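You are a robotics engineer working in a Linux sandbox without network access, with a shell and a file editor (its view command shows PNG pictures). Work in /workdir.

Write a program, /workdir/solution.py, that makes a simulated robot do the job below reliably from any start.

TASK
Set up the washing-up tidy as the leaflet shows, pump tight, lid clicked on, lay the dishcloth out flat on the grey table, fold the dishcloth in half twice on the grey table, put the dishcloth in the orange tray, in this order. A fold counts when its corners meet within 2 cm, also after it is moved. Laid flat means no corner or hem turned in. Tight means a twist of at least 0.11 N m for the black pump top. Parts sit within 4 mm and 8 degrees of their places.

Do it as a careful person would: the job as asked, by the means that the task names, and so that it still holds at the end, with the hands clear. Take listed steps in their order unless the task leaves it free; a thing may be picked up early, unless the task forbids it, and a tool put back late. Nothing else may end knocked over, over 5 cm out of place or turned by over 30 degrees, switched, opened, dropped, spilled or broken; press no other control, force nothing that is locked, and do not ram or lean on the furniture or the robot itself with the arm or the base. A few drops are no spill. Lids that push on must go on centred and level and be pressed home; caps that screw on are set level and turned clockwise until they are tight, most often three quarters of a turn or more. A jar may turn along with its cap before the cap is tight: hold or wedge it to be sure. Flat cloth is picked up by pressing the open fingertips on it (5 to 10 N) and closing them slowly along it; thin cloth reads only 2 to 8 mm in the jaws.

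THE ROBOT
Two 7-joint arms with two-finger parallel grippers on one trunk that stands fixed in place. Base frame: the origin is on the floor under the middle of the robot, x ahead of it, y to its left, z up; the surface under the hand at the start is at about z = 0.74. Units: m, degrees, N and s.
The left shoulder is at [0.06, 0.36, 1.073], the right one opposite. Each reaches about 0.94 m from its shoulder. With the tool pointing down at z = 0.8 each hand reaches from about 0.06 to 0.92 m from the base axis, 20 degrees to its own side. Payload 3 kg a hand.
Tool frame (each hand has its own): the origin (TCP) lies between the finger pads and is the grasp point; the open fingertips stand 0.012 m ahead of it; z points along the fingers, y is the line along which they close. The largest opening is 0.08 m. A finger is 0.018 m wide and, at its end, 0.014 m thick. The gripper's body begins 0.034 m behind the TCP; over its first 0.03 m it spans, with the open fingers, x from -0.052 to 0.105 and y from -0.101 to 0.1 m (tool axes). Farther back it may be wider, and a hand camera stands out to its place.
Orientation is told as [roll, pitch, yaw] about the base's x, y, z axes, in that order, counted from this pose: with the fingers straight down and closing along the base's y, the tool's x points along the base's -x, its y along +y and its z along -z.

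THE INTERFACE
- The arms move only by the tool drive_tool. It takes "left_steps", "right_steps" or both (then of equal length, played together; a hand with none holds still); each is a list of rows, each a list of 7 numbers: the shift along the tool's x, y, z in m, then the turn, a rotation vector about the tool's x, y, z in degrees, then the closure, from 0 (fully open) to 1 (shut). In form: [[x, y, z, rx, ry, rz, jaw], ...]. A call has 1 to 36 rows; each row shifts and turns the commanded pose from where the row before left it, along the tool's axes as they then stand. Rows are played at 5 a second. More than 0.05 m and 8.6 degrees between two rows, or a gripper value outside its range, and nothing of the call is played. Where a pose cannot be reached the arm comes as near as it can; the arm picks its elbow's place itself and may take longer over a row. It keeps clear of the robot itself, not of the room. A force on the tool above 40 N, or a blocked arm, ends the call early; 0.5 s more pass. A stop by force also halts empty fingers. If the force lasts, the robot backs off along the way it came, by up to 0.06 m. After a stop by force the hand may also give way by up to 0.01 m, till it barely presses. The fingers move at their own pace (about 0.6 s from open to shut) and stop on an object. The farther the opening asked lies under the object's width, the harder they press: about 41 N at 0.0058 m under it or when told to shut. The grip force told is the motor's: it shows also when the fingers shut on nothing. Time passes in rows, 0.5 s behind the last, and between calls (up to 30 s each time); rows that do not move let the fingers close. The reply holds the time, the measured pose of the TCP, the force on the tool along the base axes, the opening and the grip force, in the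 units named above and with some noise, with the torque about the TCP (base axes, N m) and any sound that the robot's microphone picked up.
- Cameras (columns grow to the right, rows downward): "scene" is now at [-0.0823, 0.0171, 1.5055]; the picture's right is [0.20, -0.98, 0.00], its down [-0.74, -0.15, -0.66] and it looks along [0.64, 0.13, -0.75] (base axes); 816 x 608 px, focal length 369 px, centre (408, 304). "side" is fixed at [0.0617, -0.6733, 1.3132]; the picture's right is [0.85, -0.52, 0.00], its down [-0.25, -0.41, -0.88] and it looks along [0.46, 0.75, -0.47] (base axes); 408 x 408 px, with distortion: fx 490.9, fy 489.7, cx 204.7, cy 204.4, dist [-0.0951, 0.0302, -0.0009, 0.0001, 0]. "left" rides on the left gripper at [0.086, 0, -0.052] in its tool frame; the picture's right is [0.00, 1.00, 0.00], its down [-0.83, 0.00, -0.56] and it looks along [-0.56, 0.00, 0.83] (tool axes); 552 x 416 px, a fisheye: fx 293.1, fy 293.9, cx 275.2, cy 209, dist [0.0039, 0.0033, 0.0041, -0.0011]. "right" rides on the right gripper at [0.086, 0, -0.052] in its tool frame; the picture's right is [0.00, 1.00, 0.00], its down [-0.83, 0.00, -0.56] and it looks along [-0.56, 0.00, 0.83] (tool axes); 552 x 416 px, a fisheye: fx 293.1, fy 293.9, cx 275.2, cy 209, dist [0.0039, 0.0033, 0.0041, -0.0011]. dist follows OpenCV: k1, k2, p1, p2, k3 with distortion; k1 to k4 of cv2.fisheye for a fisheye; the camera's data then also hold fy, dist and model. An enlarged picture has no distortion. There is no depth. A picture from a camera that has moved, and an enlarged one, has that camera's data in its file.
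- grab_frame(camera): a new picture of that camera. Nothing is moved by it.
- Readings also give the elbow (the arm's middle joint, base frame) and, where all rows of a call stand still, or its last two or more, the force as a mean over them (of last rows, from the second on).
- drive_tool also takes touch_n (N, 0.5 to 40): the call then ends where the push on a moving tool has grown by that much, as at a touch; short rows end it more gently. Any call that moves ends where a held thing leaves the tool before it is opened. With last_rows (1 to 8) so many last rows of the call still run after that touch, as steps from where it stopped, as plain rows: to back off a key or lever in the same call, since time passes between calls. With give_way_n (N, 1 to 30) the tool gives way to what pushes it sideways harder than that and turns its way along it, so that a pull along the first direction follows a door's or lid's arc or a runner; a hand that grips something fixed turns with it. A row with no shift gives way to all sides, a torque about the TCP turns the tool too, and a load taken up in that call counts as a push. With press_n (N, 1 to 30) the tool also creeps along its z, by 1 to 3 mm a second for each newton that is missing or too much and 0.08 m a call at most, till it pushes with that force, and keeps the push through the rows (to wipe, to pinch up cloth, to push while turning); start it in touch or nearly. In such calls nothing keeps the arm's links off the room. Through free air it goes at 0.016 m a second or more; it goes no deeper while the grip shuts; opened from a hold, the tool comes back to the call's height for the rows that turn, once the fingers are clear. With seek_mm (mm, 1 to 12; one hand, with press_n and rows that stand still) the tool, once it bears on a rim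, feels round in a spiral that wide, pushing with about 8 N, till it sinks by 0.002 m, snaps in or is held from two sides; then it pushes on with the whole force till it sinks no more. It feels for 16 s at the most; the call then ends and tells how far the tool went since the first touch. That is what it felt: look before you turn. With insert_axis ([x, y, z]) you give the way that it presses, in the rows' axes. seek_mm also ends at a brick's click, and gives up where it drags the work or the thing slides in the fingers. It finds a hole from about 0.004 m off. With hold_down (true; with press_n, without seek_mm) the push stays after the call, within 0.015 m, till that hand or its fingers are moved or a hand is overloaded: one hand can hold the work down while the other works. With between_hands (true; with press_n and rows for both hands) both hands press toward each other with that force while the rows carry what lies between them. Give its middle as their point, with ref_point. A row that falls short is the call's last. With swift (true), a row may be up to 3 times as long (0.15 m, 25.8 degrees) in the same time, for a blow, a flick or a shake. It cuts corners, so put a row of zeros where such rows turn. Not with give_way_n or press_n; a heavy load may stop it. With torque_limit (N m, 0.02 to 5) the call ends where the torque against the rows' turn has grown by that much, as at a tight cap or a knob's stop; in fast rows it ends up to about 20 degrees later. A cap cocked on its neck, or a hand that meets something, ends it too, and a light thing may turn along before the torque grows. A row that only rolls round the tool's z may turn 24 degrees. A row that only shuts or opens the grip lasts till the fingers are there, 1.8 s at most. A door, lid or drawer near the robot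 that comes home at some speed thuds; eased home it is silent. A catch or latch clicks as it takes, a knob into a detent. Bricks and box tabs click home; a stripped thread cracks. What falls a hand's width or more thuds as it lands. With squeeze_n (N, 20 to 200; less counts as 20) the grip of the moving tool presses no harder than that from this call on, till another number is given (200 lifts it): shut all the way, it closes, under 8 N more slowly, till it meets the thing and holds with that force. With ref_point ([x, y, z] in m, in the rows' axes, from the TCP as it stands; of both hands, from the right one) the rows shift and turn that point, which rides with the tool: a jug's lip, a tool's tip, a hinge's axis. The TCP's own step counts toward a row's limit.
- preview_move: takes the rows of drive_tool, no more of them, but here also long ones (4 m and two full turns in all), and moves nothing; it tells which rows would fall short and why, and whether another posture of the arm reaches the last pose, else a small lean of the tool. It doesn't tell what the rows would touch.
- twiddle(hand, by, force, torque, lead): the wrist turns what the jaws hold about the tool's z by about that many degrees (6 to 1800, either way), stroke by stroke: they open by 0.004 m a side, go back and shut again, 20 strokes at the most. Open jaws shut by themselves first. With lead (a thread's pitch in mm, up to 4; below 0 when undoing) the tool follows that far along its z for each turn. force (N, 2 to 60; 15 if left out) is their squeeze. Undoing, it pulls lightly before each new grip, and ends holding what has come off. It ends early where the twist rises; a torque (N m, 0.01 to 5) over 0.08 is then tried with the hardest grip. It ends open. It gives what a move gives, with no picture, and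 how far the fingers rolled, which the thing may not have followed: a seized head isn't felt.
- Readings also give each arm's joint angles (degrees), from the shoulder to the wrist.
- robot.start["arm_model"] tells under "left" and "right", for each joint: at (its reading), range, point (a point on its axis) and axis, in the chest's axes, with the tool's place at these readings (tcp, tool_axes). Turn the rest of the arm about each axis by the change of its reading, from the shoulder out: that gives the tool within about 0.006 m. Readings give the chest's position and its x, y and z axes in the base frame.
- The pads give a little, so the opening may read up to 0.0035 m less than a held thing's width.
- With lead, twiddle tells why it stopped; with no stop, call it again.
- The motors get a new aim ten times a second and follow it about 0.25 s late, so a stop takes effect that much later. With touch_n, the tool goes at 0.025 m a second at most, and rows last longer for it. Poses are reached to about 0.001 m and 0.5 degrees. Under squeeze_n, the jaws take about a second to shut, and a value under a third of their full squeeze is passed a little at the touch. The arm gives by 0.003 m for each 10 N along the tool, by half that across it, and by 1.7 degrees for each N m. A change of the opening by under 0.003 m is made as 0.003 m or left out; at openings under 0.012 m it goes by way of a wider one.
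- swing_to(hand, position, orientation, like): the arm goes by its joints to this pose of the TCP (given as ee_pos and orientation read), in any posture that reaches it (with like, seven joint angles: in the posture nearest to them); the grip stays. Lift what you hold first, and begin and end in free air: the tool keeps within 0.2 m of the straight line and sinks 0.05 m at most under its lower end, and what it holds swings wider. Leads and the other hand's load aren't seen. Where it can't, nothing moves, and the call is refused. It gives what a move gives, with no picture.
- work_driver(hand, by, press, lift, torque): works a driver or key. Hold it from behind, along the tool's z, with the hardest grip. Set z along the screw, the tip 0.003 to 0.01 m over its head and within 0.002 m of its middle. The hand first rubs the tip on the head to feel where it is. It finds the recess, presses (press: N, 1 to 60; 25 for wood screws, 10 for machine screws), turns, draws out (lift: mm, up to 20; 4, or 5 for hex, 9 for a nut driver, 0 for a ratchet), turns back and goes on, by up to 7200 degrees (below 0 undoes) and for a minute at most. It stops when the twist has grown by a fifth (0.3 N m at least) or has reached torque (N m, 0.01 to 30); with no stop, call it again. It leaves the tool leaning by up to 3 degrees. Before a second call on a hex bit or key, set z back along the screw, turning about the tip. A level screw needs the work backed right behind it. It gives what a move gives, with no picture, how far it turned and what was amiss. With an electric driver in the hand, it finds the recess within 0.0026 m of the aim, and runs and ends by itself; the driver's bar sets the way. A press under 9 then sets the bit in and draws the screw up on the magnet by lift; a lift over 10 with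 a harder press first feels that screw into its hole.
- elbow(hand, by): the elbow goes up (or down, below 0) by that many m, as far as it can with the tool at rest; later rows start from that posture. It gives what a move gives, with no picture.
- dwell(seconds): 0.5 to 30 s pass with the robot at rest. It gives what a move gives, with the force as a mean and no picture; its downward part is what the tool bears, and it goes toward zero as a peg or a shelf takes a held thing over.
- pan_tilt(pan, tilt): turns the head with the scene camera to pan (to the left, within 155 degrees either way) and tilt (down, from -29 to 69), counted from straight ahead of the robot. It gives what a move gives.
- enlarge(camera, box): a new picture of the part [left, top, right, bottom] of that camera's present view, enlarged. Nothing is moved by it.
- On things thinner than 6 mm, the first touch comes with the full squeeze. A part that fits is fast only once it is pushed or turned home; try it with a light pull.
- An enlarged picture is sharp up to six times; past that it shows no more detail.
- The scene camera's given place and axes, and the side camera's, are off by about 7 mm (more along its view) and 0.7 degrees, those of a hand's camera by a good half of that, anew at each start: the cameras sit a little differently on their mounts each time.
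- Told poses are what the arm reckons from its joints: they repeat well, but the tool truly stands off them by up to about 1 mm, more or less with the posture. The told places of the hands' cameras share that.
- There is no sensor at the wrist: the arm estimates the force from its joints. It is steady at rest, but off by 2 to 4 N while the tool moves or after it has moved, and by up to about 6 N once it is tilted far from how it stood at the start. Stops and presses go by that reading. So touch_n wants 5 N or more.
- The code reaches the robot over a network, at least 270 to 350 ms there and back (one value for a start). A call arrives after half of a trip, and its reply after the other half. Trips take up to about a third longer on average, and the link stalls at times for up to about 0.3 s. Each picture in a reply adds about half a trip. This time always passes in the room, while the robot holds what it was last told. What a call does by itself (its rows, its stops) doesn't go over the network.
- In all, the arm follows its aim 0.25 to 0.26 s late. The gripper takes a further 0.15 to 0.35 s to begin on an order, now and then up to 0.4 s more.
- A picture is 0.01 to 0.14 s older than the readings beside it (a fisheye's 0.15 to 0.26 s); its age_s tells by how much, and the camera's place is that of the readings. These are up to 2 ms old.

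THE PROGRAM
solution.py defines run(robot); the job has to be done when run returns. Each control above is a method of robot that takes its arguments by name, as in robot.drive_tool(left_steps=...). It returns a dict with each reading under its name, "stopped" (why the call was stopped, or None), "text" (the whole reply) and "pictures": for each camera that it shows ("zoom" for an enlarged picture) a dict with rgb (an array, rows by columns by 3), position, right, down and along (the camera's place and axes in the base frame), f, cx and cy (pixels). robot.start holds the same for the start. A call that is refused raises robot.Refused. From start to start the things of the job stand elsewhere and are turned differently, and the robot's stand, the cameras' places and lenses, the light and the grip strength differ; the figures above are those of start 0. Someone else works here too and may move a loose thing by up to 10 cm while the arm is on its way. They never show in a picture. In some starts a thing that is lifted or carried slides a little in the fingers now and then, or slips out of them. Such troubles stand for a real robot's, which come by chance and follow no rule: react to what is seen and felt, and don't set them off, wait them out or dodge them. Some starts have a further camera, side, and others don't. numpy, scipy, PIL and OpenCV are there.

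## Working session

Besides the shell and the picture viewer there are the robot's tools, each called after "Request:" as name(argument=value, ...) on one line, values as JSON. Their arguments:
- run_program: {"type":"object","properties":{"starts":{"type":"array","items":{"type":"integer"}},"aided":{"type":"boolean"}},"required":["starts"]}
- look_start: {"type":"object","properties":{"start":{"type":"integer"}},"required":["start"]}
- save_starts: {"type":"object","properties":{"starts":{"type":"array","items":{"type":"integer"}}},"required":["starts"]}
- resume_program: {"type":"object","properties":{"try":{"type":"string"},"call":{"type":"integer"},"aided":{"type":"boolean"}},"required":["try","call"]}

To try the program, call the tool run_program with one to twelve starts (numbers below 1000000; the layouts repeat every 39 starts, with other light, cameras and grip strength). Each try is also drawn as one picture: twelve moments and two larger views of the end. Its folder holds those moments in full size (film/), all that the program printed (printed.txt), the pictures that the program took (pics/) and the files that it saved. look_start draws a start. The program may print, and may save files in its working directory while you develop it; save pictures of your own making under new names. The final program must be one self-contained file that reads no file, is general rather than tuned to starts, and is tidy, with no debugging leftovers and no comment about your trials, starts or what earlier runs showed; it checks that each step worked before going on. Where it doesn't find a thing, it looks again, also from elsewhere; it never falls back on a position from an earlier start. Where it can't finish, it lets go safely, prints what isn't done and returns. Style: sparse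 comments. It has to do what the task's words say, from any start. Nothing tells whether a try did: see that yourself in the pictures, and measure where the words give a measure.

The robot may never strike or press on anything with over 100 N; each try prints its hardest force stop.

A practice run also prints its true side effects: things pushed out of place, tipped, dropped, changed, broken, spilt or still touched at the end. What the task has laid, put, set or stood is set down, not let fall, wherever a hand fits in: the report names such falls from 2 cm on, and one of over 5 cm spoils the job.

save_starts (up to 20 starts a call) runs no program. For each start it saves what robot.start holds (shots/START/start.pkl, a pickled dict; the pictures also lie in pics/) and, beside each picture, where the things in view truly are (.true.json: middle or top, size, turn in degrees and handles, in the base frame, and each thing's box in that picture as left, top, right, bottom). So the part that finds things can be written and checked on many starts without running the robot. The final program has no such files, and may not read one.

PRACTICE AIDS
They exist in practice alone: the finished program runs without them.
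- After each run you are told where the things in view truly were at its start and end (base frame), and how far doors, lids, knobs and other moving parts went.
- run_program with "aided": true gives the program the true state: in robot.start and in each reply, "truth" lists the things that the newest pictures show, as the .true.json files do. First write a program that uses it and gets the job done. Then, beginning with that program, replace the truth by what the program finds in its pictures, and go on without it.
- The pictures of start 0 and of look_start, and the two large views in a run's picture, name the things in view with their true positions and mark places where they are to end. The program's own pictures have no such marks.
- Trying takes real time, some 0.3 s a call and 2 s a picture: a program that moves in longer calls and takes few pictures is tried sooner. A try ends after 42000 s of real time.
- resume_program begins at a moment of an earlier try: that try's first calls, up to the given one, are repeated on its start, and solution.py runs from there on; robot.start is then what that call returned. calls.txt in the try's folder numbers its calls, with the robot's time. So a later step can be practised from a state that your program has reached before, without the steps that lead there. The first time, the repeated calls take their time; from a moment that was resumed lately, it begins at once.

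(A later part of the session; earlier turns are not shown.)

```bash
cd /workdir; cat src/c_view.py src/d_parts.py; cat dev/r_asm.py dev/told.py
```

```text
# ---------------------------------------------------------------- pictures

LENS_AT = vec(0.086, 0, -0.052)
CLEAR_SIGHT = unit(vec(-0.375, 0, 0.927))  # middle of what a hand camera sees past the fingers


class View:
    """A picture and its camera; `mount` corrects the camera's place and turn in the frame `holder`."""

    def __init__(self, picture, holder=np.eye(3), mount=np.zeros(6)):
        self.rgb = np.asarray(picture['rgb'], np.float32)
        self.told = Pose(vec(picture['position']), Rotation.from_matrix(np.c_[picture['right'], picture['down'], picture['along']]).as_matrix())
        self.focal = vec(picture['f'], picture.get('fy', picture['f']))
        self.centre = vec(picture['cx'], picture['cy'])
        self.fisheye = np.r_[1, picture['dist']][::-1] if picture.get('model') == 'fisheye' else None
        self.holder = holder
        self.correct(mount)

    def correct(self, mount):
        self.pos = self.told.pos + self.holder @ mount[:3]
        self.axes = spin(self.holder @ mount[3:]) @ self.told.axes

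    def project(self, points):
        d = (points - self.pos) @ self.axes
        if self.fisheye is None:
            return self.centre + self.focal * d[..., :2] / np.maximum(d[..., 2:], 1e-6)
        off = np.maximum(norm(d[..., :2]), 1e-9)
        angle = np.arctan2(off, d[..., 2])
        return self.centre + self.focal * d[..., :2] * (angle * np.polyval(self.fisheye, angle ** 2) / off)[..., None]

    def rays(self, pixels):
        flat = (pixels - self.centre) / self.focal
        depth = np.ones(flat.shape[:-1])
        if self.fisheye is not None:
            angle = off = np.maximum(norm(flat), 1e-9)
            for _ in range(4):
                angle = off / np.polyval(self.fisheye, angle ** 2)
            depth = off / np.tan(angle)
        return unit(np.concatenate([flat, depth[..., None]], -1)) @ self.axes.T

    def on_plane(self, pixels, z):
        rays = self.rays(pixels)
        return self.pos + rays * ((z - self.pos[2]) / rays[..., 2])[..., None]

    def sample(self, points, image=None):
        pixels = self.project(points).astype(np.float32)
        return cv2.remap(self.rgb if image is None else image, pixels[..., 0], pixels[..., 1], cv2.INTER_LINEAR)


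def disc(radius):
    return cv2.getStructuringElement(cv2.MORPH_ELLIPSE, (2 * radius + 1,) * 2)


def ground_grid(centre, half, step, yaw=0.0):
    """Points of a level square, rows running against its x and columns against its y."""
    line = -np.arange(-half, half + step / 2, step)
    return centre + line[:, None, None] * heading(yaw) + line[None, :, None] * heading(yaw + 90)


def viewpoints(target, distance, leans=(0, 10, 20), yaws=np.arange(-180, 180, 15.0)):
    options = []
    for lean in leans:
        for yaw in yaws:
            axes = tool_axes(yaw, 22 - lean)
            options.append((target - axes @ (distance * CLEAR_SIGHT + LENS_AT), axes, abs(lean - leans[0]) / 10, None))
    return options
# ---------------------------------------------------------------- seeing the parts

def hoop(radius, z, x=0.0, count=24):
    return radius * heading(np.arange(count) * 360 / count) + (x, 0, z)


def frame(length, width, z, count=40):
    square = hoop(1, 0, count=count)
    return square / np.abs(square).max(-1, keepdims=True) * (length / 2, width / 2, 0) + z * UP


def edge(bright, dark, weight=1.0):
    return [('contrast', bright, weight / 2), ('contrast', dark, -weight / 2)]


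def rim(radius, z):
    return edge(hoop(radius, z, count=36), np.vstack([hoop(radius - 0.003, z), hoop(radius + 0.003, z)]), 1.5)


# How each thing looks: (map, points in the thing's frame, weight).
LOOKS = {
    'base': [('wood', frame(0.206, 0.07, 0.022), 0.5), ('wood', frame(0.236, 0.1, 0.01), -0.3),
             *edge(*(np.vstack([hoop(r + side, 0.022, x) for x, r in WELLS.values()]) for side in (0.0013, -0.0013)))],
    'bottle': [('red', hoop(0.019, 0.076), 0.5), ('dark', hoop(0.006, 0.0993), 0.3), *edge(hoop(0.0117, 0.0993), hoop(0.009, 0.0993))],
    'dish': [('cream', hoop(0.0265, 0.028), 0.3), ('wood', hoop(0.032, 0.028), -0.1), *rim(0.0265, 0.028)],
    'tin': [('cream', hoop(0.012, 0.075), -0.3), ('dark', hoop(0.012, 0.075), 0.2), *rim(0.0205, 0.075)],
    'lid': [('wood', hoop(0.02, 0.017), 0.7), ('wood', hoop(0.028, 0.012), -0.5), ('dark', hoop(0.008, 0.017), -0.5),
            *edge(hoop(0.0212, 0.017), hoop(0.0238, 0.017))],
    'brush': [('wood', np.vstack([hoop(0.02, 0.022), hoop(0.013, 0.053)]), 0.7), ('wood', hoop(0.031, 0.02), -0.5), ('red', hoop(0.013, 0.053), -0.5),
              *edge(hoop(0.0142, 0.052), hoop(0.0172, 0.052), 0.7), *edge(hoop(0.0212, 0.026), hoop(0.0245, 0.026), 0.4)],
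    'block': [('wood', frame(0.043, 0.043, 0.056), 0.7), ('wood', frame(0.064, 0.064, 0.04), -0.4), ('dark', hoop(0.0015, 0.056), 0.3),
              *edge(frame(0.0454, 0.0454, 0.056), frame(0.0506, 0.0506, 0.056))],
    'pump head': [('black', np.vstack([hoop(0.012, 0.054, count=8), hoop(0.012, 0.063, count=8), hoop(0.005, 0.086, count=6)]), 0.6),
                  ('black', lattice([0.016, 0.023, 0.03], [0], [0.086]), 0.15)],
    'tray': [('wood', frame(0.18, 0.23, 0.022), 1), ('wood', frame(0.21, 0.26, 0.012), -0.5), *edge(frame(0.187, 0.237, 0.022, 80), frame(0.193, 0.243, 0.022, 80), 0.5)]}
LOOKS['pump'] = LOOKS['pump head'] + [('contrast', lattice([0], [0], np.linspace(0.003, 0.035, 8)), 0.25)]
LOOKS.update({name + ' well': edge(hoop(r + 0.0013, 0.022, count=48), hoop(r - 0.0013, 0.022, count=48)) for name, (_, r) in WELLS.items()})
# Cylinders whose outlines show: (foot, axis, radius, length, weight), with a negative weight for a bright one.
SHAPES = {'pump head': [((0, 0, 0.0503), UP, 0.0166, 0.0157, 0.5), ((0, 0, 0.081), UP, 0.0094, 0.0085, 0.35), ((0.008, 0, 0.0862), heading(0), 0.004, 0.0255, 0.45)]}
SHAPES['pump'] = SHAPES['pump head'] + [((0, 0, 0), UP, 0.003, 0.045, -0.4)]
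YAW_STEPS = {'base': np.arange(0, 360, 4.0), 'block': np.arange(0, 90, 10.0), 'tray': np.arange(0, 180, 5.0)}
LEAST_FIT = {'base': 0.6, 'bottle': 0.8, 'dish': 0.6, 'tin': 0.55, 'lid': 0.6, 'block': 0.6, 'brush': 0.45, 'pump': 0.95, 'tray': 0.7}


def outline(eye, foot, axis, radius, low, high):
    """Points round a cylinder as it shows from `eye`, for many poses at once."""
    height = ((eye - foot) * axis).sum(-1, keepdims=True)
    near = eye - foot - height * axis
    graze = np.arccos(np.minimum(radius / norm(near), 1))[:, None]
    arc, line = np.linspace(-0.8, 0.8, int(2 + 500 * radius)), np.linspace(low, high, int(3 + 200 * (high - low)))[1:-1]
    ends = [np.where(facing, np.pi + (np.pi - graze) * arc, graze * arc) for facing in (height < low, height > high)]
    angles = np.hstack(ends + [side * graze * np.ones_like(line) for side in (1, -1)])[..., None]
    along = vec(np.full_like(arc, low), np.full_like(arc, high), line, line)[:, None]
    near, axis = unit(near)[:, None], axis[:, None]
    return foot[:, None] + along * axis + radius * (np.cos(angles) * near + np.sin(angles) * np.cross(axis, near))


def shades(rgb):
    return np.log(cv2.GaussianBlur(rgb, (0, 0), 0.7) + 4)


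class Sight(View):
    """A picture turned into maps of what its pixels look like; `grey` is the table's shade."""

    def __init__(self, picture, holder, mount, grey):
        super().__init__(picture, holder, mount)
        shade = shades(self.rgb) - grey
        red, _, blue = np.moveaxis(cv2.GaussianBlur(shade - shade[..., 1:2], (0, 0), 1), -1, 0)
        light, pixels = shade.mean(-1), self.focal[0] / (self.pos[2] - TABLE - 0.02)
        ramp = lambda value, low, high: np.clip((value - low) / (high - low), 0, 1).astype(np.float32)
        smooth = cv2.GaussianBlur(light, (0, 0), 0.0006 * pixels)
        around = np.minimum(cv2.morphologyEx(smooth, cv2.MORPH_CLOSE, np.ones((int(0.075 * pixels),) * 2, np.uint8)), 0)
        self.maps = {'light': light.astype(np.float32), 'wood': ramp(red - blue, 0.15, 0.3), 'red': ramp(red, 0.24, 0.32), 'dark': ramp(-light, 0.4, 0.8),
                     'cream': ramp(red - blue, 0.02, 0.1), 'black': ramp(around - light, 0.3, 0.7) * ramp(np.hypot(red, blue), 0.25, 0.12),
                     'contrast': np.tanh((smooth - cv2.GaussianBlur(light, (0, 0), 0.003 * pixels)) / 0.1).astype(np.float32)}

    def match(self, name, pos, axes):
        """How well the thing would fit at each of these poses."""
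        looks = [(kind, points @ np.swapaxes(axes, -1, -2) + pos[:, None], weight) for kind, points, weight in LOOKS[name]]
        for foot, axis, radius, length, weight in SHAPES.get(name, ()):
            looks += edge(*(outline(self.pos, pos + axes @ foot, axes @ axis, radius + d, -d, length + d) for d in (0.0012, -0.0012)), weight)
        return sum(weight * self.sample(points, self.maps[kind]).mean(-1) for kind, points, weight in looks)


def scan(name, sights, centre, half, turns, taken=(), lift=0.0, slack=0.006):
    """The free pose on a grid that fits best, where each picture may be off by `slack`."""
    step = 0.002
    grid, planes, best = ground_grid(centre, half, step), {}, (-99, None)
    barred = -9.0 * (clearance(taken, balls(grid.reshape(-1, 3) + 0.005 * UP)[:, None]) < 0.008).reshape(grid.shape[:2])
    size = 2 * int(max(norm(points).max() for _, points, _ in LOOKS[name]) / step) + 5
    for axes in turns:
        kernels = {}
        for kind, points, weight in LOOKS[name]:
            for x, y, z in points @ axes.T:
                kernel = kernels.setdefault((kind, round((z + lift) / 0.004) * 0.004), np.zeros((size, size), np.float32))
                kernel[size // 2 - round(x / step), size // 2 - round(y / step)] += weight / len(points)
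        total = barred
        for n, sight in enumerate(sights):
            fit = 0
            for (kind, z), kernel in kernels.items():
                if (n, kind, z) not in planes:
                    planes[n, kind, z] = sight.sample(ground_grid(centre + z * UP, half + size // 2 * step, step), sight.maps[kind])
                fit = fit + cv2.matchTemplate(planes[n, kind, z], kernel, cv2.TM_CCORR)
            total = total + cv2.dilate(fit, disc(round(slack / step))) + 0.05 * fit
        if total.max() > best[0]:
            best = total.max(), Pose(grid[np.unravel_index(total.argmax(), total.shape)] + lift * UP, axes)
    return best[1]


def settle(name, sights, pose, reach, turn=0.0):
    """The pose nearby that fits best, and how well it fits."""
    random, pivot = np.random.default_rng(0), COLLAR * UP * (name == 'pump')
    if name == 'pump' and not lies(pose):
        name = 'pump head'
    spread, count = vec(reach, reach, turn), 500 if turn else 250
    tries = spread * random.uniform(-1, 1, (6 * count, 3))
    for _ in range(9):
        axes = spin(tries[:, 2:] * UP) @ pose.axes
        pos = on(pose, pivot) + tries * (1, 1, 0) - axes @ pivot
        fit = np.mean([sight.match(name, pos, axes) for sight in sights], 0)
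        best, spread = tries[np.argsort(-fit)[:10]], spread * 0.6
        tries = np.vstack([best, np.repeat(best, count // 10, 0) + spread * random.normal(0, 0.25, (count, 3))])
    return Pose(pos[fit.argmax()], axes[fit.argmax()]), fit.max()


def lies(pose):
    return pose.axes[2, 2] < 0.7


def lying(collar, yaw, side, tipped):
    """A pump with its head toward `yaw` and its spout to one side; it rests on its collar or has tipped onto its head."""
    tilt, roll, height = (107.3, 78, 0.0188) if tipped else (90, 66, 0.017)
    axes = spin(yaw * UP) @ spin([0, tilt, 0]) @ spin(side * roll * UP)
    return Pose(at_height(collar, TABLE + height) - COLLAR * axes[:, 2], axes)


def light_steps(sight, start, across, along):
    """Places on a line over the table top, and how the light rises there on most lines beside it."""
    places = start + np.arange(0, 0.3, 0.0005)[:, None] * across
    light = np.median(sight.sample(places[:, None] + np.linspace(0, 1, 60)[:, None] * along, sight.maps['light']), 1)
    return places, ndimage.gaussian_filter1d(light, 2, order=1)


class Eyes:
    """Finds things with the left hand's camera."""

    def __init__(self, body, room):
        self.body, self.room, self.hand = body, room, body.left
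        self.mount, self.grey = np.zeros(6), None

    def look(self, wide=False):
        reply = self.body.call('grab_frame', camera='left') if wide else self.body.call('enlarge', camera='left', box=[110, 0, 440, 295])
        picture = reply['pictures']['left' if wide else 'zoom']
        if self.grey is None:
            view = View(picture)
            self.grey = np.median(view.sample(ground_grid(vec(0.58, 0.22, TABLE), 0.12, 0.005), shades(view.rgb)), (0, 1))
        return Sight(picture, self.hand.axes, self.mount, self.grey)

    def visit(self, target, distance, leans=(0, 10, 20), yaws=np.arange(-180, 180, 15.0)):
        solids = self.room.solids()
        self.hand.other.park(solids)
        self.hand.swing(self.hand.stations(viewpoints(target, distance, leans, yaws), solids, self.hand.gap, 0.0), solids)
        return self.look()

    def explore(self):
        """Finds the table and all that is on it, and how the camera sits on its mount."""
        room = self.room
        first = self.visit(vec(0.48, 0.3, TABLE), 0.5, yaws=(0, -15, 15))
        self.find_edges(first)
        self.survey(calibrate=True)
        first.correct(self.mount)
        self.find_edges(first)
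        outline = Outline(self.find_tray(), vec(room.front + 0.27, room.wall - 0.5, TABLE))
        room.cloth = balls(outline.grid[::25, ::25][outline.mask[::25, ::25] > 0] + 0.008 * UP, 0.02)

    def find_edges(self, sight):
        places, rise = light_steps(sight, vec(0.2, 0.05, TABLE), heading(0), vec(0, 0.45, 0))
        steps = np.flatnonzero((rise > 0.035) & (rise == ndimage.maximum_filter1d(rise, 21)))
        if not len(steps):
            raise Trouble('the front edge of the table is not in view')
        self.room.front = places[steps[-1], 0]
        places, rise = light_steps(sight, vec(self.room.front + 0.02, 0.45, TABLE), heading(90), vec(0.25, 0, 0))
        self.room.wall = places[rise.argmin(), 1] + 0.01
        log('edges %.4f %.4f' % (self.room.front, self.room.wall))  #DEV

    def find_tray(self):
        room = self.room
        centre = room.things['tray'].pos if 'tray' in room.things else vec(room.front + 0.24, room.wall - 0.68, TABLE)
        for yaws in ((-60, -45, -75, -30, -90), (0, -15, 15, 30), (-135, -150, -120)):
            sight = self.visit(centre, 0.5, (0, 10, 20, 30), yaws)
            pose, fit = settle('tray', [sight], scan('tray', [sight], centre, 0.2, spin(YAW_STEPS['tray'][:, None] * UP), slack=0.002), 0.006, 4)
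            told('tray', pose, fit)  #DEV
            if fit > LEAST_FIT['tray']:
                room.things['tray'] = pose
                return sight
        raise Trouble('the tray is not in view')

    def survey(self, calibrate=False):
        """Finds the base and the parts that are not yet in it, from three sides."""
        room = self.room
        lost = [name for name in ('base', 'bottle', 'dish', 'tin', 'lid', 'block', 'brush', 'pump') if name not in room.fitted]
        for inset, yaws in ((0.25, (0, 80, -150)), (0.4, (-45, 45, -110)), (0.18, (-20, 110, -90))):
            centre, sights = vec(room.front + 0.23, room.wall - inset, TABLE), []
            for distance, leans, yaw in zip((0.5, 0.46, 0.46), ((0, 10, 20), (15, 5, 25), (10, 0, 20)), yaws):
                try:
                    sights.append(self.visit(centre, distance, leans, yaw + np.array([0, 15, -15, 30, -30])))
                except Trouble:
                    continue
            if len(sights) < 1 + calibrate:
                continue
            wanted, lost = lost, self.find_parts(sights, lost, centre)
            if calibrate:
                self.calibrate(sights)
                self.find_parts(sights, [name for name in wanted if name not in lost])
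                calibrate = False
            if not lost:
                return
        raise Trouble('cannot find the ' + ', '.join(lost))

    def find_parts(self, sights, names, centre=None):
        """Searches round `centre`, or only refines what is known; gives the names of the things that do not show."""
        room, lost = self.room, []
        taken = [half_space(vec(room.front, 0, 0), vec(1, 0, 0)), half_space(vec(0, room.wall, 0), vec(0, -1, 0))]
        taken += [solid for name, pose in room.things.items() if name not in names + room.fitted for solid in solids_of(name, pose)]
        for name in names:
            if centre is None:
                guesses = [room.things[name]]
            elif name == 'pump':
                guesses = self.pump_guesses(sights, centre, taken, room.things['block'])
            else:
                guesses = [scan(name, sights, centre, 0.29, spin(YAW_STEPS.get(name, np.zeros(1))[:, None] * UP), taken)]
            if name == room.offered:
                guesses += [upright(room.seat(name) + high * UP, yaw) for high in (0, PARTS[name].rim)
                            for yaw in range(0, 360, 40 if name == 'pump' else 360)]
            found = [settle(name, sights, guess, 0.008, {'base': 4, 'block': 10, 'pump': 20}.get(name, 0)) for guess in guesses]
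            fits = [fit / (0.7 if pose.pos[2] > TABLE + 0.003 and not lies(pose) else 1) for pose, fit in found]
            room.things[name] = found[np.argmax(fits)][0]
            told(name, room.things[name], max(fits))  #DEV
            if name == 'base':
                room.move_base(room.things[name])
            if max(fits) < LEAST_FIT[name]:
                lost.append(name)
            else:
                taken += solids_of(name, room.things[name])
        return lost

    @staticmethod
    def pump_guesses(sights, centre, taken, block):
        turns = [lying(centre, yaw, side, False).axes for yaw in range(0, 360, 15) for side in (1, -1)]
        rough = scan('pump', sights, centre, 0.31, turns, taken, 0.017, 0.004)
        return ([lying(on(rough, COLLAR * UP), bearing(rough.axes[:, 2]), side, tipped) for side in (1, -1) for tipped in (False, True)]
                + [upright(block.pos + 0.006 * UP, yaw) for yaw in range(0, 360, 40)])

    def calibrate(self, sights):
        """The mount for which all pictures agree on where the rims are."""
        things = self.room.things
        rims = {**{name + ' well': (upright(on(things['base'], (x, 0, 0))), 0.022) for name, (x, _) in WELLS.items()},
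                **{name: (things[name], ROUND[name][-1][-1]) for name in ('bottle', 'dish', 'tin', 'lid')}}
        heights = np.array([TABLE + top for _, top in rims.values()])
        found = [[settle(name, [sight], pose, 0.012) for name, (pose, _) in rims.items()] for sight in sights]
        pixels = [sight.project(np.array([at_height(pose.pos, z) for (pose, _), z in zip(row, heights)])) for sight, row in zip(sights, found)]
        trust = np.array([[fit > LEAST_FIT.get(name, 0.4) for name, (_, fit) in zip(rims, row)] for row in found])[..., None] + 1e-6

        def misfit(mount):
            for sight in sights:
                sight.correct(mount)
            places = np.array([sight.on_plane(p, heights)[:, :2] for sight, p in zip(sights, pixels)])
            spacing = (norm(places[:, 0] - places[:, 2]) - WELLS['tin'][0] + WELLS['bottle'][0]) * trust[:, 0, 0] * trust[:, 2, 0]
            return vec((trust * (places - (trust * places).sum(0) / trust.sum(0))).ravel() / 0.0004, spacing / 0.0002, mount / usual)

        usual = np.repeat([0.004, 0.4], 3)
        self.mount = least_squares(misfit, np.zeros(6), x_scale=usual, loss='soft_l1').x
        rest = misfit(self.mount)
        log('mount', self.mount * np.repeat([1000, 1], 3), 'rms %.2f' % np.sqrt(np.mean(rest ** 2)), 'trusted', trust.sum().round())  #DEV

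    def confirm(self, name, sight, pose, reach=0.012, turn=0.0, share=1.0):
        """The thing's pose, if it is about where it is expected."""
        found, fit = settle(name, [sight], pose, reach, turn)
        told(name, found, fit, pose)  #DEV
        if fit < share * LEAST_FIT[name] * (0.7 if name == 'pump' and not lies(pose) else 1) or norm(found.pos - pose.pos) > 2 * reach:
            raise Trouble(f'the {name} is not where it was')
        return found
def run(robot):
    body, room = Body(robot), Room()
    eyes = Eyes(body, room)
    try:
        eyes.explore()
        Tidy(body, room, eyes).set_up()
        body.left.park(room.solids())
        print('done')
    except Trouble as e:
        log('FAILED', e); print('FAILED', e)
NAMES = {'tidy base': 'base', 'brown soap bottle': 'bottle', 'black pump top': 'pump', 'pump block': 'block', 'brush dish': 'dish',
         'round pot brush': 'brush', 'steel tin': 'tin', 'wooden tin lid': 'lid', 'orange tray': 'tray', 'tidy leaflet': 'leaflet'}


def told(name, pose, fit, guess=None):
    t = {NAMES.get(k): v for k, v in _LOG['truth'].items()}.get('base' if 'well' in name else name)
    s = '   SEEN %s fit %.2f at %s yaw %.0f' % (name, fit, pose.pos.round(4), bearing(pose.axes[:, 0 if pose.axes[2, 2] > 0.7 else 2]))
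    if guess is not None: s += ' moved %s' % ((pose.pos - guess.pos)[:2] * 1000).round(1)
    if t:
        c = np.array(t['centre'])
        if 'well' in name: c = c + WELLS[name.split()[0]][0] * heading(t['yaw'])
        p = on(pose, (0.0085, 0, 0.045)) if name == 'pump' else pose.pos
        s += ' err %s true yaw %.0f tilt %.0f foot %.3f' % (((p - c)[:2] * 1000).round(1), t['yaw'], t['tilt'], t['foot_top_z'][0])
    log(s)
```

```bash
cd /workdir; cat dev/devhead.py dev/build.py; cat src/e_sheet.py
```

```text
import os, sys, time, pickle
_LOG = {'f': None, 't0': time.time(), 'n': 0, 'truth': {}, 'rec': []}
def log(*a):
    if _LOG['f'] is None:
        _LOG['f'] = open('log.txt', 'w', buffering=1) if 'runs' in os.getcwd() else sys.stdout
        np.set_printoptions(precision=4, suppress=True, linewidth=220)
    print(*a, file=_LOG['f'])
def start_no():
    return int(os.getcwd().split('start')[-1].split('_')[0])
def trace(body, control, arguments, reply):
    _LOG['n'] += 1
    for t in reply.get('truth', []) or []:
        _LOG['truth'][t['name']] = t
    opts = {k: (np.round(v, 3).tolist() if isinstance(v, (list, float)) else v) for k, v in arguments.items() if not k.endswith('_steps') and k not in ('like', 'position', 'orientation', 'hand', 'insert_axis')}
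    hands = [h for h in (body.left, body.right) if h.name + '_steps' in arguments or arguments.get('hand') == h.name]
    n = [len(v) for k, v in arguments.items() if k.endswith('_steps')][:1]
    known = ('stopped', 'text', 't', 'chest position', 'chest axes', 'head pan, tilt', 'pictures', 'truth', 'taken')
    extra = {k: v for k, v in reply.items() if k not in known and not k.startswith(('left', 'right', 'stopped'))}
    s = ' '.join('%s%s o%s F%s T%s g%.4f' % (h.name[0].upper(), h.pos.tolist(), reply[h.name + '_orientation'], h.force.tolist(), np.round(h.torque, 2).tolist(), h.gap) for h in hands if h.name + '_ee_pos' in reply)
    extra.update({k[-10:]: v for k, v in reply.items() if k.endswith('mean force') and any(k.startswith(h.name) for h in hands) and 'press_n' in arguments})
    log('  #%d t%.1f %s%s %s %s %s %s' % (_LOG['n'], reply.get('t', -1), control[:5], n or '', opts or '', s.replace(', ', ','), 'STOP:' + reply['stopped'].split('; the comm')[0].replace('stopped in ', '').replace('the force on the tool changed by as much as was asked', 'touch') if reply.get('stopped') else '', extra or ''))
    _LOG['rec'].append((control, arguments, {k: v for k, v in reply.items() if k != 'pictures'}))
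    if 'runs' in os.getcwd():
        with open('rec.pkl', 'ab') as f: pickle.dump(_LOG['rec'][-1], f)
def resumed(robot):
    """Fills in what a resumed start lacks; tells whether this is a resumed run."""
    if 'arm_model' in robot.start and robot.start.get('t', 0) == 0: return False
    s = pickle.load(open('/workdir/shots/0/start.pkl', 'rb'))
    log('resumed with', [k for k in robot.start if not k.startswith(('left', 'right'))])
    robot.start.setdefault('arm_model', s['arm_model'])
    return True
"""build.py [final] parts...: concatenates src parts into solution.py (or dev/mod.py with 'mod')."""
import sys,re
args=sys.argv[1:]
final='final' in args; mod='mod' in args
parts=[a for a in args if a not in('final','mod')]
out=[]
for i,p in enumerate(parts):
    s=open('/workdir/'+p).read().strip('\n')
    if final:
        s=re.sub(r'(?ms)^ *#DEV\{.*?#DEV\}\n?','',s)
        s='\n'.join(l for l in s.split('\n') if '#DEV' not in l).replace(' as e:',':')
    out.append(s)
    if i==0 and not final: out.append(open('/workdir/dev/devhead.py').read())
open('/workdir/dev/mod.py' if mod else '/workdir/solution.py','w').write('\n\n\n'.join(out)+'\n')
# ---------------------------------------------------------------- seeing the cloth

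# The cloth's own frame has x along a short hem and y along a long one; corners are numbered anticlockwise.
CLOTH = vec(0.275, 0.33)
CORNERS = np.array([(0, 0), (1, 0), (1, 1), (0, 1)]) * CLOTH
Tip = namedtuple('Tip', 'pos inward fill')
Corner = namedtuple('Corner', 'pos inward number face misfit')


def soft(depth):
    return np.clip(depth / 0.003 + 0.5, 0, 1)


def plaid(points):
    """Greenness of the cloth at points of its own frame: 1 in the checks, 0 beside it."""
    inside = soft(CLOTH / 2 - np.abs(points - CLOTH / 2)).prod(-1)
    check = soft(np.abs(wrap(points - (0.002, 0.0313), vec(0.0346, 0.0341))) - 0.0037).prod(-1)
    return (inside * (0.26 + 0.74 * check)).astype(np.float32)


def corner_patch(number, face, line):
    a, b = np.meshgrid(line, line, indexing='ij')[::face]
    return plaid(CORNERS[number] + a[..., None] * heading(90 * number)[:2] + b[..., None] * heading(90 * number + 90)[:2])


class Outline:
    """The cloth as seen from above, in a level picture of 1 mm pixels."""
    STEP = 0.001

    def __init__(self, view, centre, half=0.3):
        self.grid = ground_grid(at_height(centre, TABLE + 0.003), half, self.STEP)
        self.image = view.sample(self.grid)
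        red, green, blue = np.log(cv2.GaussianBlur(self.image, (0, 0), 0.9) + 6).transpose(2, 0, 1)
        tint, warmth = green - (red + blue) / 2, green - red
        grey = (np.abs(tint - 0.015) < 0.05) & (np.abs(warmth) < 0.25) & (green > 3.5)
        tint, warmth = tint - np.median(tint[grey]), warmth - np.median(warmth[grey])
        checks = cv2.morphologyEx(((tint > 0.17) & (warmth > 0.15)).astype(np.uint8), cv2.MORPH_OPEN, disc(1))
        if checks.sum() < 2000:
            raise Trouble('the dishcloth is not in view')
        mask = cv2.dilate(checks, disc(10)) & (tint > 0.05) & (warmth > 0.03)
        mask = cv2.morphologyEx(cv2.morphologyEx(mask, cv2.MORPH_CLOSE, disc(4)), cv2.MORPH_OPEN, disc(2))
        contour = max(cv2.findContours(mask, cv2.RETR_EXTERNAL, cv2.CHAIN_APPROX_NONE)[0], key=cv2.contourArea)
        self.mask = cv2.drawContours(np.zeros_like(mask), [contour], 0, 1, -1)
        self.green = np.clip(tint / np.percentile(tint[checks > 0], 50), 0, 1) * cv2.dilate(self.mask, disc(3))
        self.green = self.green.astype(np.float32)
        self.index = contour[:, 0, 1], contour[:, 0, 0]
        self.edge = self.grid[self.index]
        self.area = self.mask.sum() * self.STEP ** 2
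        self.centre = self.grid[self.mask > 0].mean(0)

    def at(self, points, image=None):
        pixels = ((self.grid[0, 0] - points) / self.STEP).astype(np.float32)
        return cv2.remap(self.green if image is None else image, pixels[..., 1], pixels[..., 0], cv2.INTER_LINEAR)

    def tips(self):
        kernel = disc(20).astype(np.float32)
        fill = cv2.filter2D(self.mask.astype(np.float32), -1, kernel / kernel.sum())[self.index]
        tips = []
        for i in np.flatnonzero((fill <= ndimage.minimum_filter1d(fill, 31, mode='wrap')) & (fill < 0.44)):
            near = (self.mask > 0) & (norm(self.grid - self.edge[i]) < 0.025)
            if all(norm(self.edge[i] - tip.pos) > 0.015 for tip in tips):
                tips.append(Tip(self.edge[i], bearing(self.grid[near].mean(0) - self.edge[i]), fill[i]))
        return tips

    def corner(self, tip):
        """The corner of the pattern that looks most like this tip."""
        line, search = np.arange(-10, 53) * self.STEP, np.arange(-20, 59) * self.STEP
        weight = (1 / (1 + (np.hypot(*np.meshgrid(line, line)) / 0.05) ** 4)).astype(np.float32)
        kinds = [(number, face, corner_patch(number, face, line)) for number in range(4) for face in (1, -1)]
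        found = []
        for inward in tip.inward + np.arange(-24, 25, 3):
            a, b = heading(inward - 45), heading(inward + 45)
            seen = self.at(tip.pos + search[:, None, None] * a + search[None, :, None] * b)
            for number, face, patch in kinds:
                misfit, _, (j, i), _ = cv2.minMaxLoc(cv2.matchTemplate(seen, patch, cv2.TM_SQDIFF, mask=weight))
                pos = tip.pos + (search[i] - line[0]) * a + (search[j] - line[0]) * b
                found.append(Corner(pos, inward, number, face, np.sqrt(max(misfit, 0) / (weight ** 2).sum()) + 0.015 * (face < 0)))
        self.found = found  #DEV
        return min(found, key=lambda c: c.misfit)

    def quad(self):
        """Corners where straight lines fitted to the four sides meet."""
        rect = cv2.boxPoints(cv2.minAreaRect((self.edge[:, :2] * 1000).astype(np.float32))) / 1000
        lines = []
        for a, b in zip(rect, np.roll(rect, -1, 0)):
            along = unit(b - a)
            out = vec(along[1], -along[0])
            s, d = (self.edge[:, :2] - a) @ along / norm(b - a), (self.edge[:, :2] - a) @ out
            side = (s > 0.15) & (s < 0.85) & (np.abs(d) < 0.04)
            slope, offset = np.polyfit(s[side], d[side], 1) if side.sum() > 20 else (0, 0)
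            lines.append((a + offset * out, b - a + slope * out))
        return np.array([vec(p + u * np.linalg.solve(np.c_[u, -v], q - p)[0], TABLE) for (p, u), (q, v) in zip(lines, lines[1:] + lines[:1])])


class Sheet:
    """The whole pattern laid over the picture, bent a little to fit."""

    def __init__(self, outline):
        self.outline = outline
        self.points = np.stack(np.meshgrid(*(np.arange(-0.016, side + 0.016, 0.002) for side in CLOTH), indexing='ij'), -1)
        self.pattern = plaid(self.points)
        smooth = cv2.GaussianBlur(outline.green, (0, 0), 1.5)
        slope = np.gradient(smooth, axis=0) + 1j * np.gradient(smooth, axis=1)
        weave = np.degrees(np.angle((slope ** 4).sum())) / 4
        found = []
        for yaw, face in lattice(weave + np.arange(0, 360, 90), [1, -1]):
            grid = ground_grid(outline.centre, 0.26, 0.002, yaw + 180)[:, ::int(face)]
            misfit, _, (j, i), _ = cv2.minMaxLoc(cv2.matchTemplate(outline.at(grid, smooth), self.pattern, cv2.TM_SQDIFF))
            terms = np.zeros((10, 2))
            terms[1:3] = np.array([heading(yaw)[:2], heading(yaw + 90 * face)[:2]]) * 0.15
            terms[0] = grid[i, j, :2] + (CLOTH / 2 - self.points[0, 0]) @ terms[1:3] / 0.15
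            found.append((misfit, terms))
        self.misfit, self.terms = min((self.bend(terms, smooth) for _, terms in sorted(found, key=lambda f: f[0])[:4]), key=lambda f: f[0])
        self.seen = outline.at(self.place(self.points))

    @staticmethod
    def powers(points):
        x, y = np.moveaxis((points - CLOTH / 2) / 0.15, -1, 0)
        return np.stack([x ** (n - k) * y ** k for n in range(4) for k in range(n + 1)], -1)

    def place(self, points, terms=None):
        flat = self.powers(np.asarray(points)) @ (self.terms if terms is None else terms)
        return np.concatenate([flat, np.full(flat.shape[:-1] + (1,), TABLE)], -1)

    def bend(self, terms, smooth):
        powers = self.powers(self.points).reshape(-1, 10)
        stiffness = np.diag(np.repeat([0, 1e5, 1e5, 3e5, 3e5, 3e5, 6e5, 6e5, 6e5, 6e5], 2))
        slopes = [-g / self.outline.STEP for g in np.gradient(smooth)]
        start, wanted = terms, cv2.GaussianBlur(self.pattern, (0, 0), 0.7)
        for _ in range(12):
            world = self.place(self.points, terms)
            error = (self.outline.at(world, smooth) - wanted).ravel()
            slope = np.stack([self.outline.at(world, g).ravel() for g in slopes], -1)
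            rows = (powers[:, :, None] * slope[:, None, :]).reshape(-1, 20)
            weighted = rows.T / (1 + (error / 0.25) ** 2)
            terms = terms - np.linalg.solve(weighted @ rows + stiffness, weighted @ error + stiffness @ (terms - start).ravel()).reshape(10, 2)
        return np.sqrt(np.mean(error ** 2)), terms

    def missing(self):
        """Area of each corner's check that is not where it should be."""
        gone = (self.pattern > 0.9) & (self.seen < 0.4)
        return np.array([(gone & (norm(self.points - corner) < 0.04)).sum() * 4e-6 for corner in CORNERS])
```

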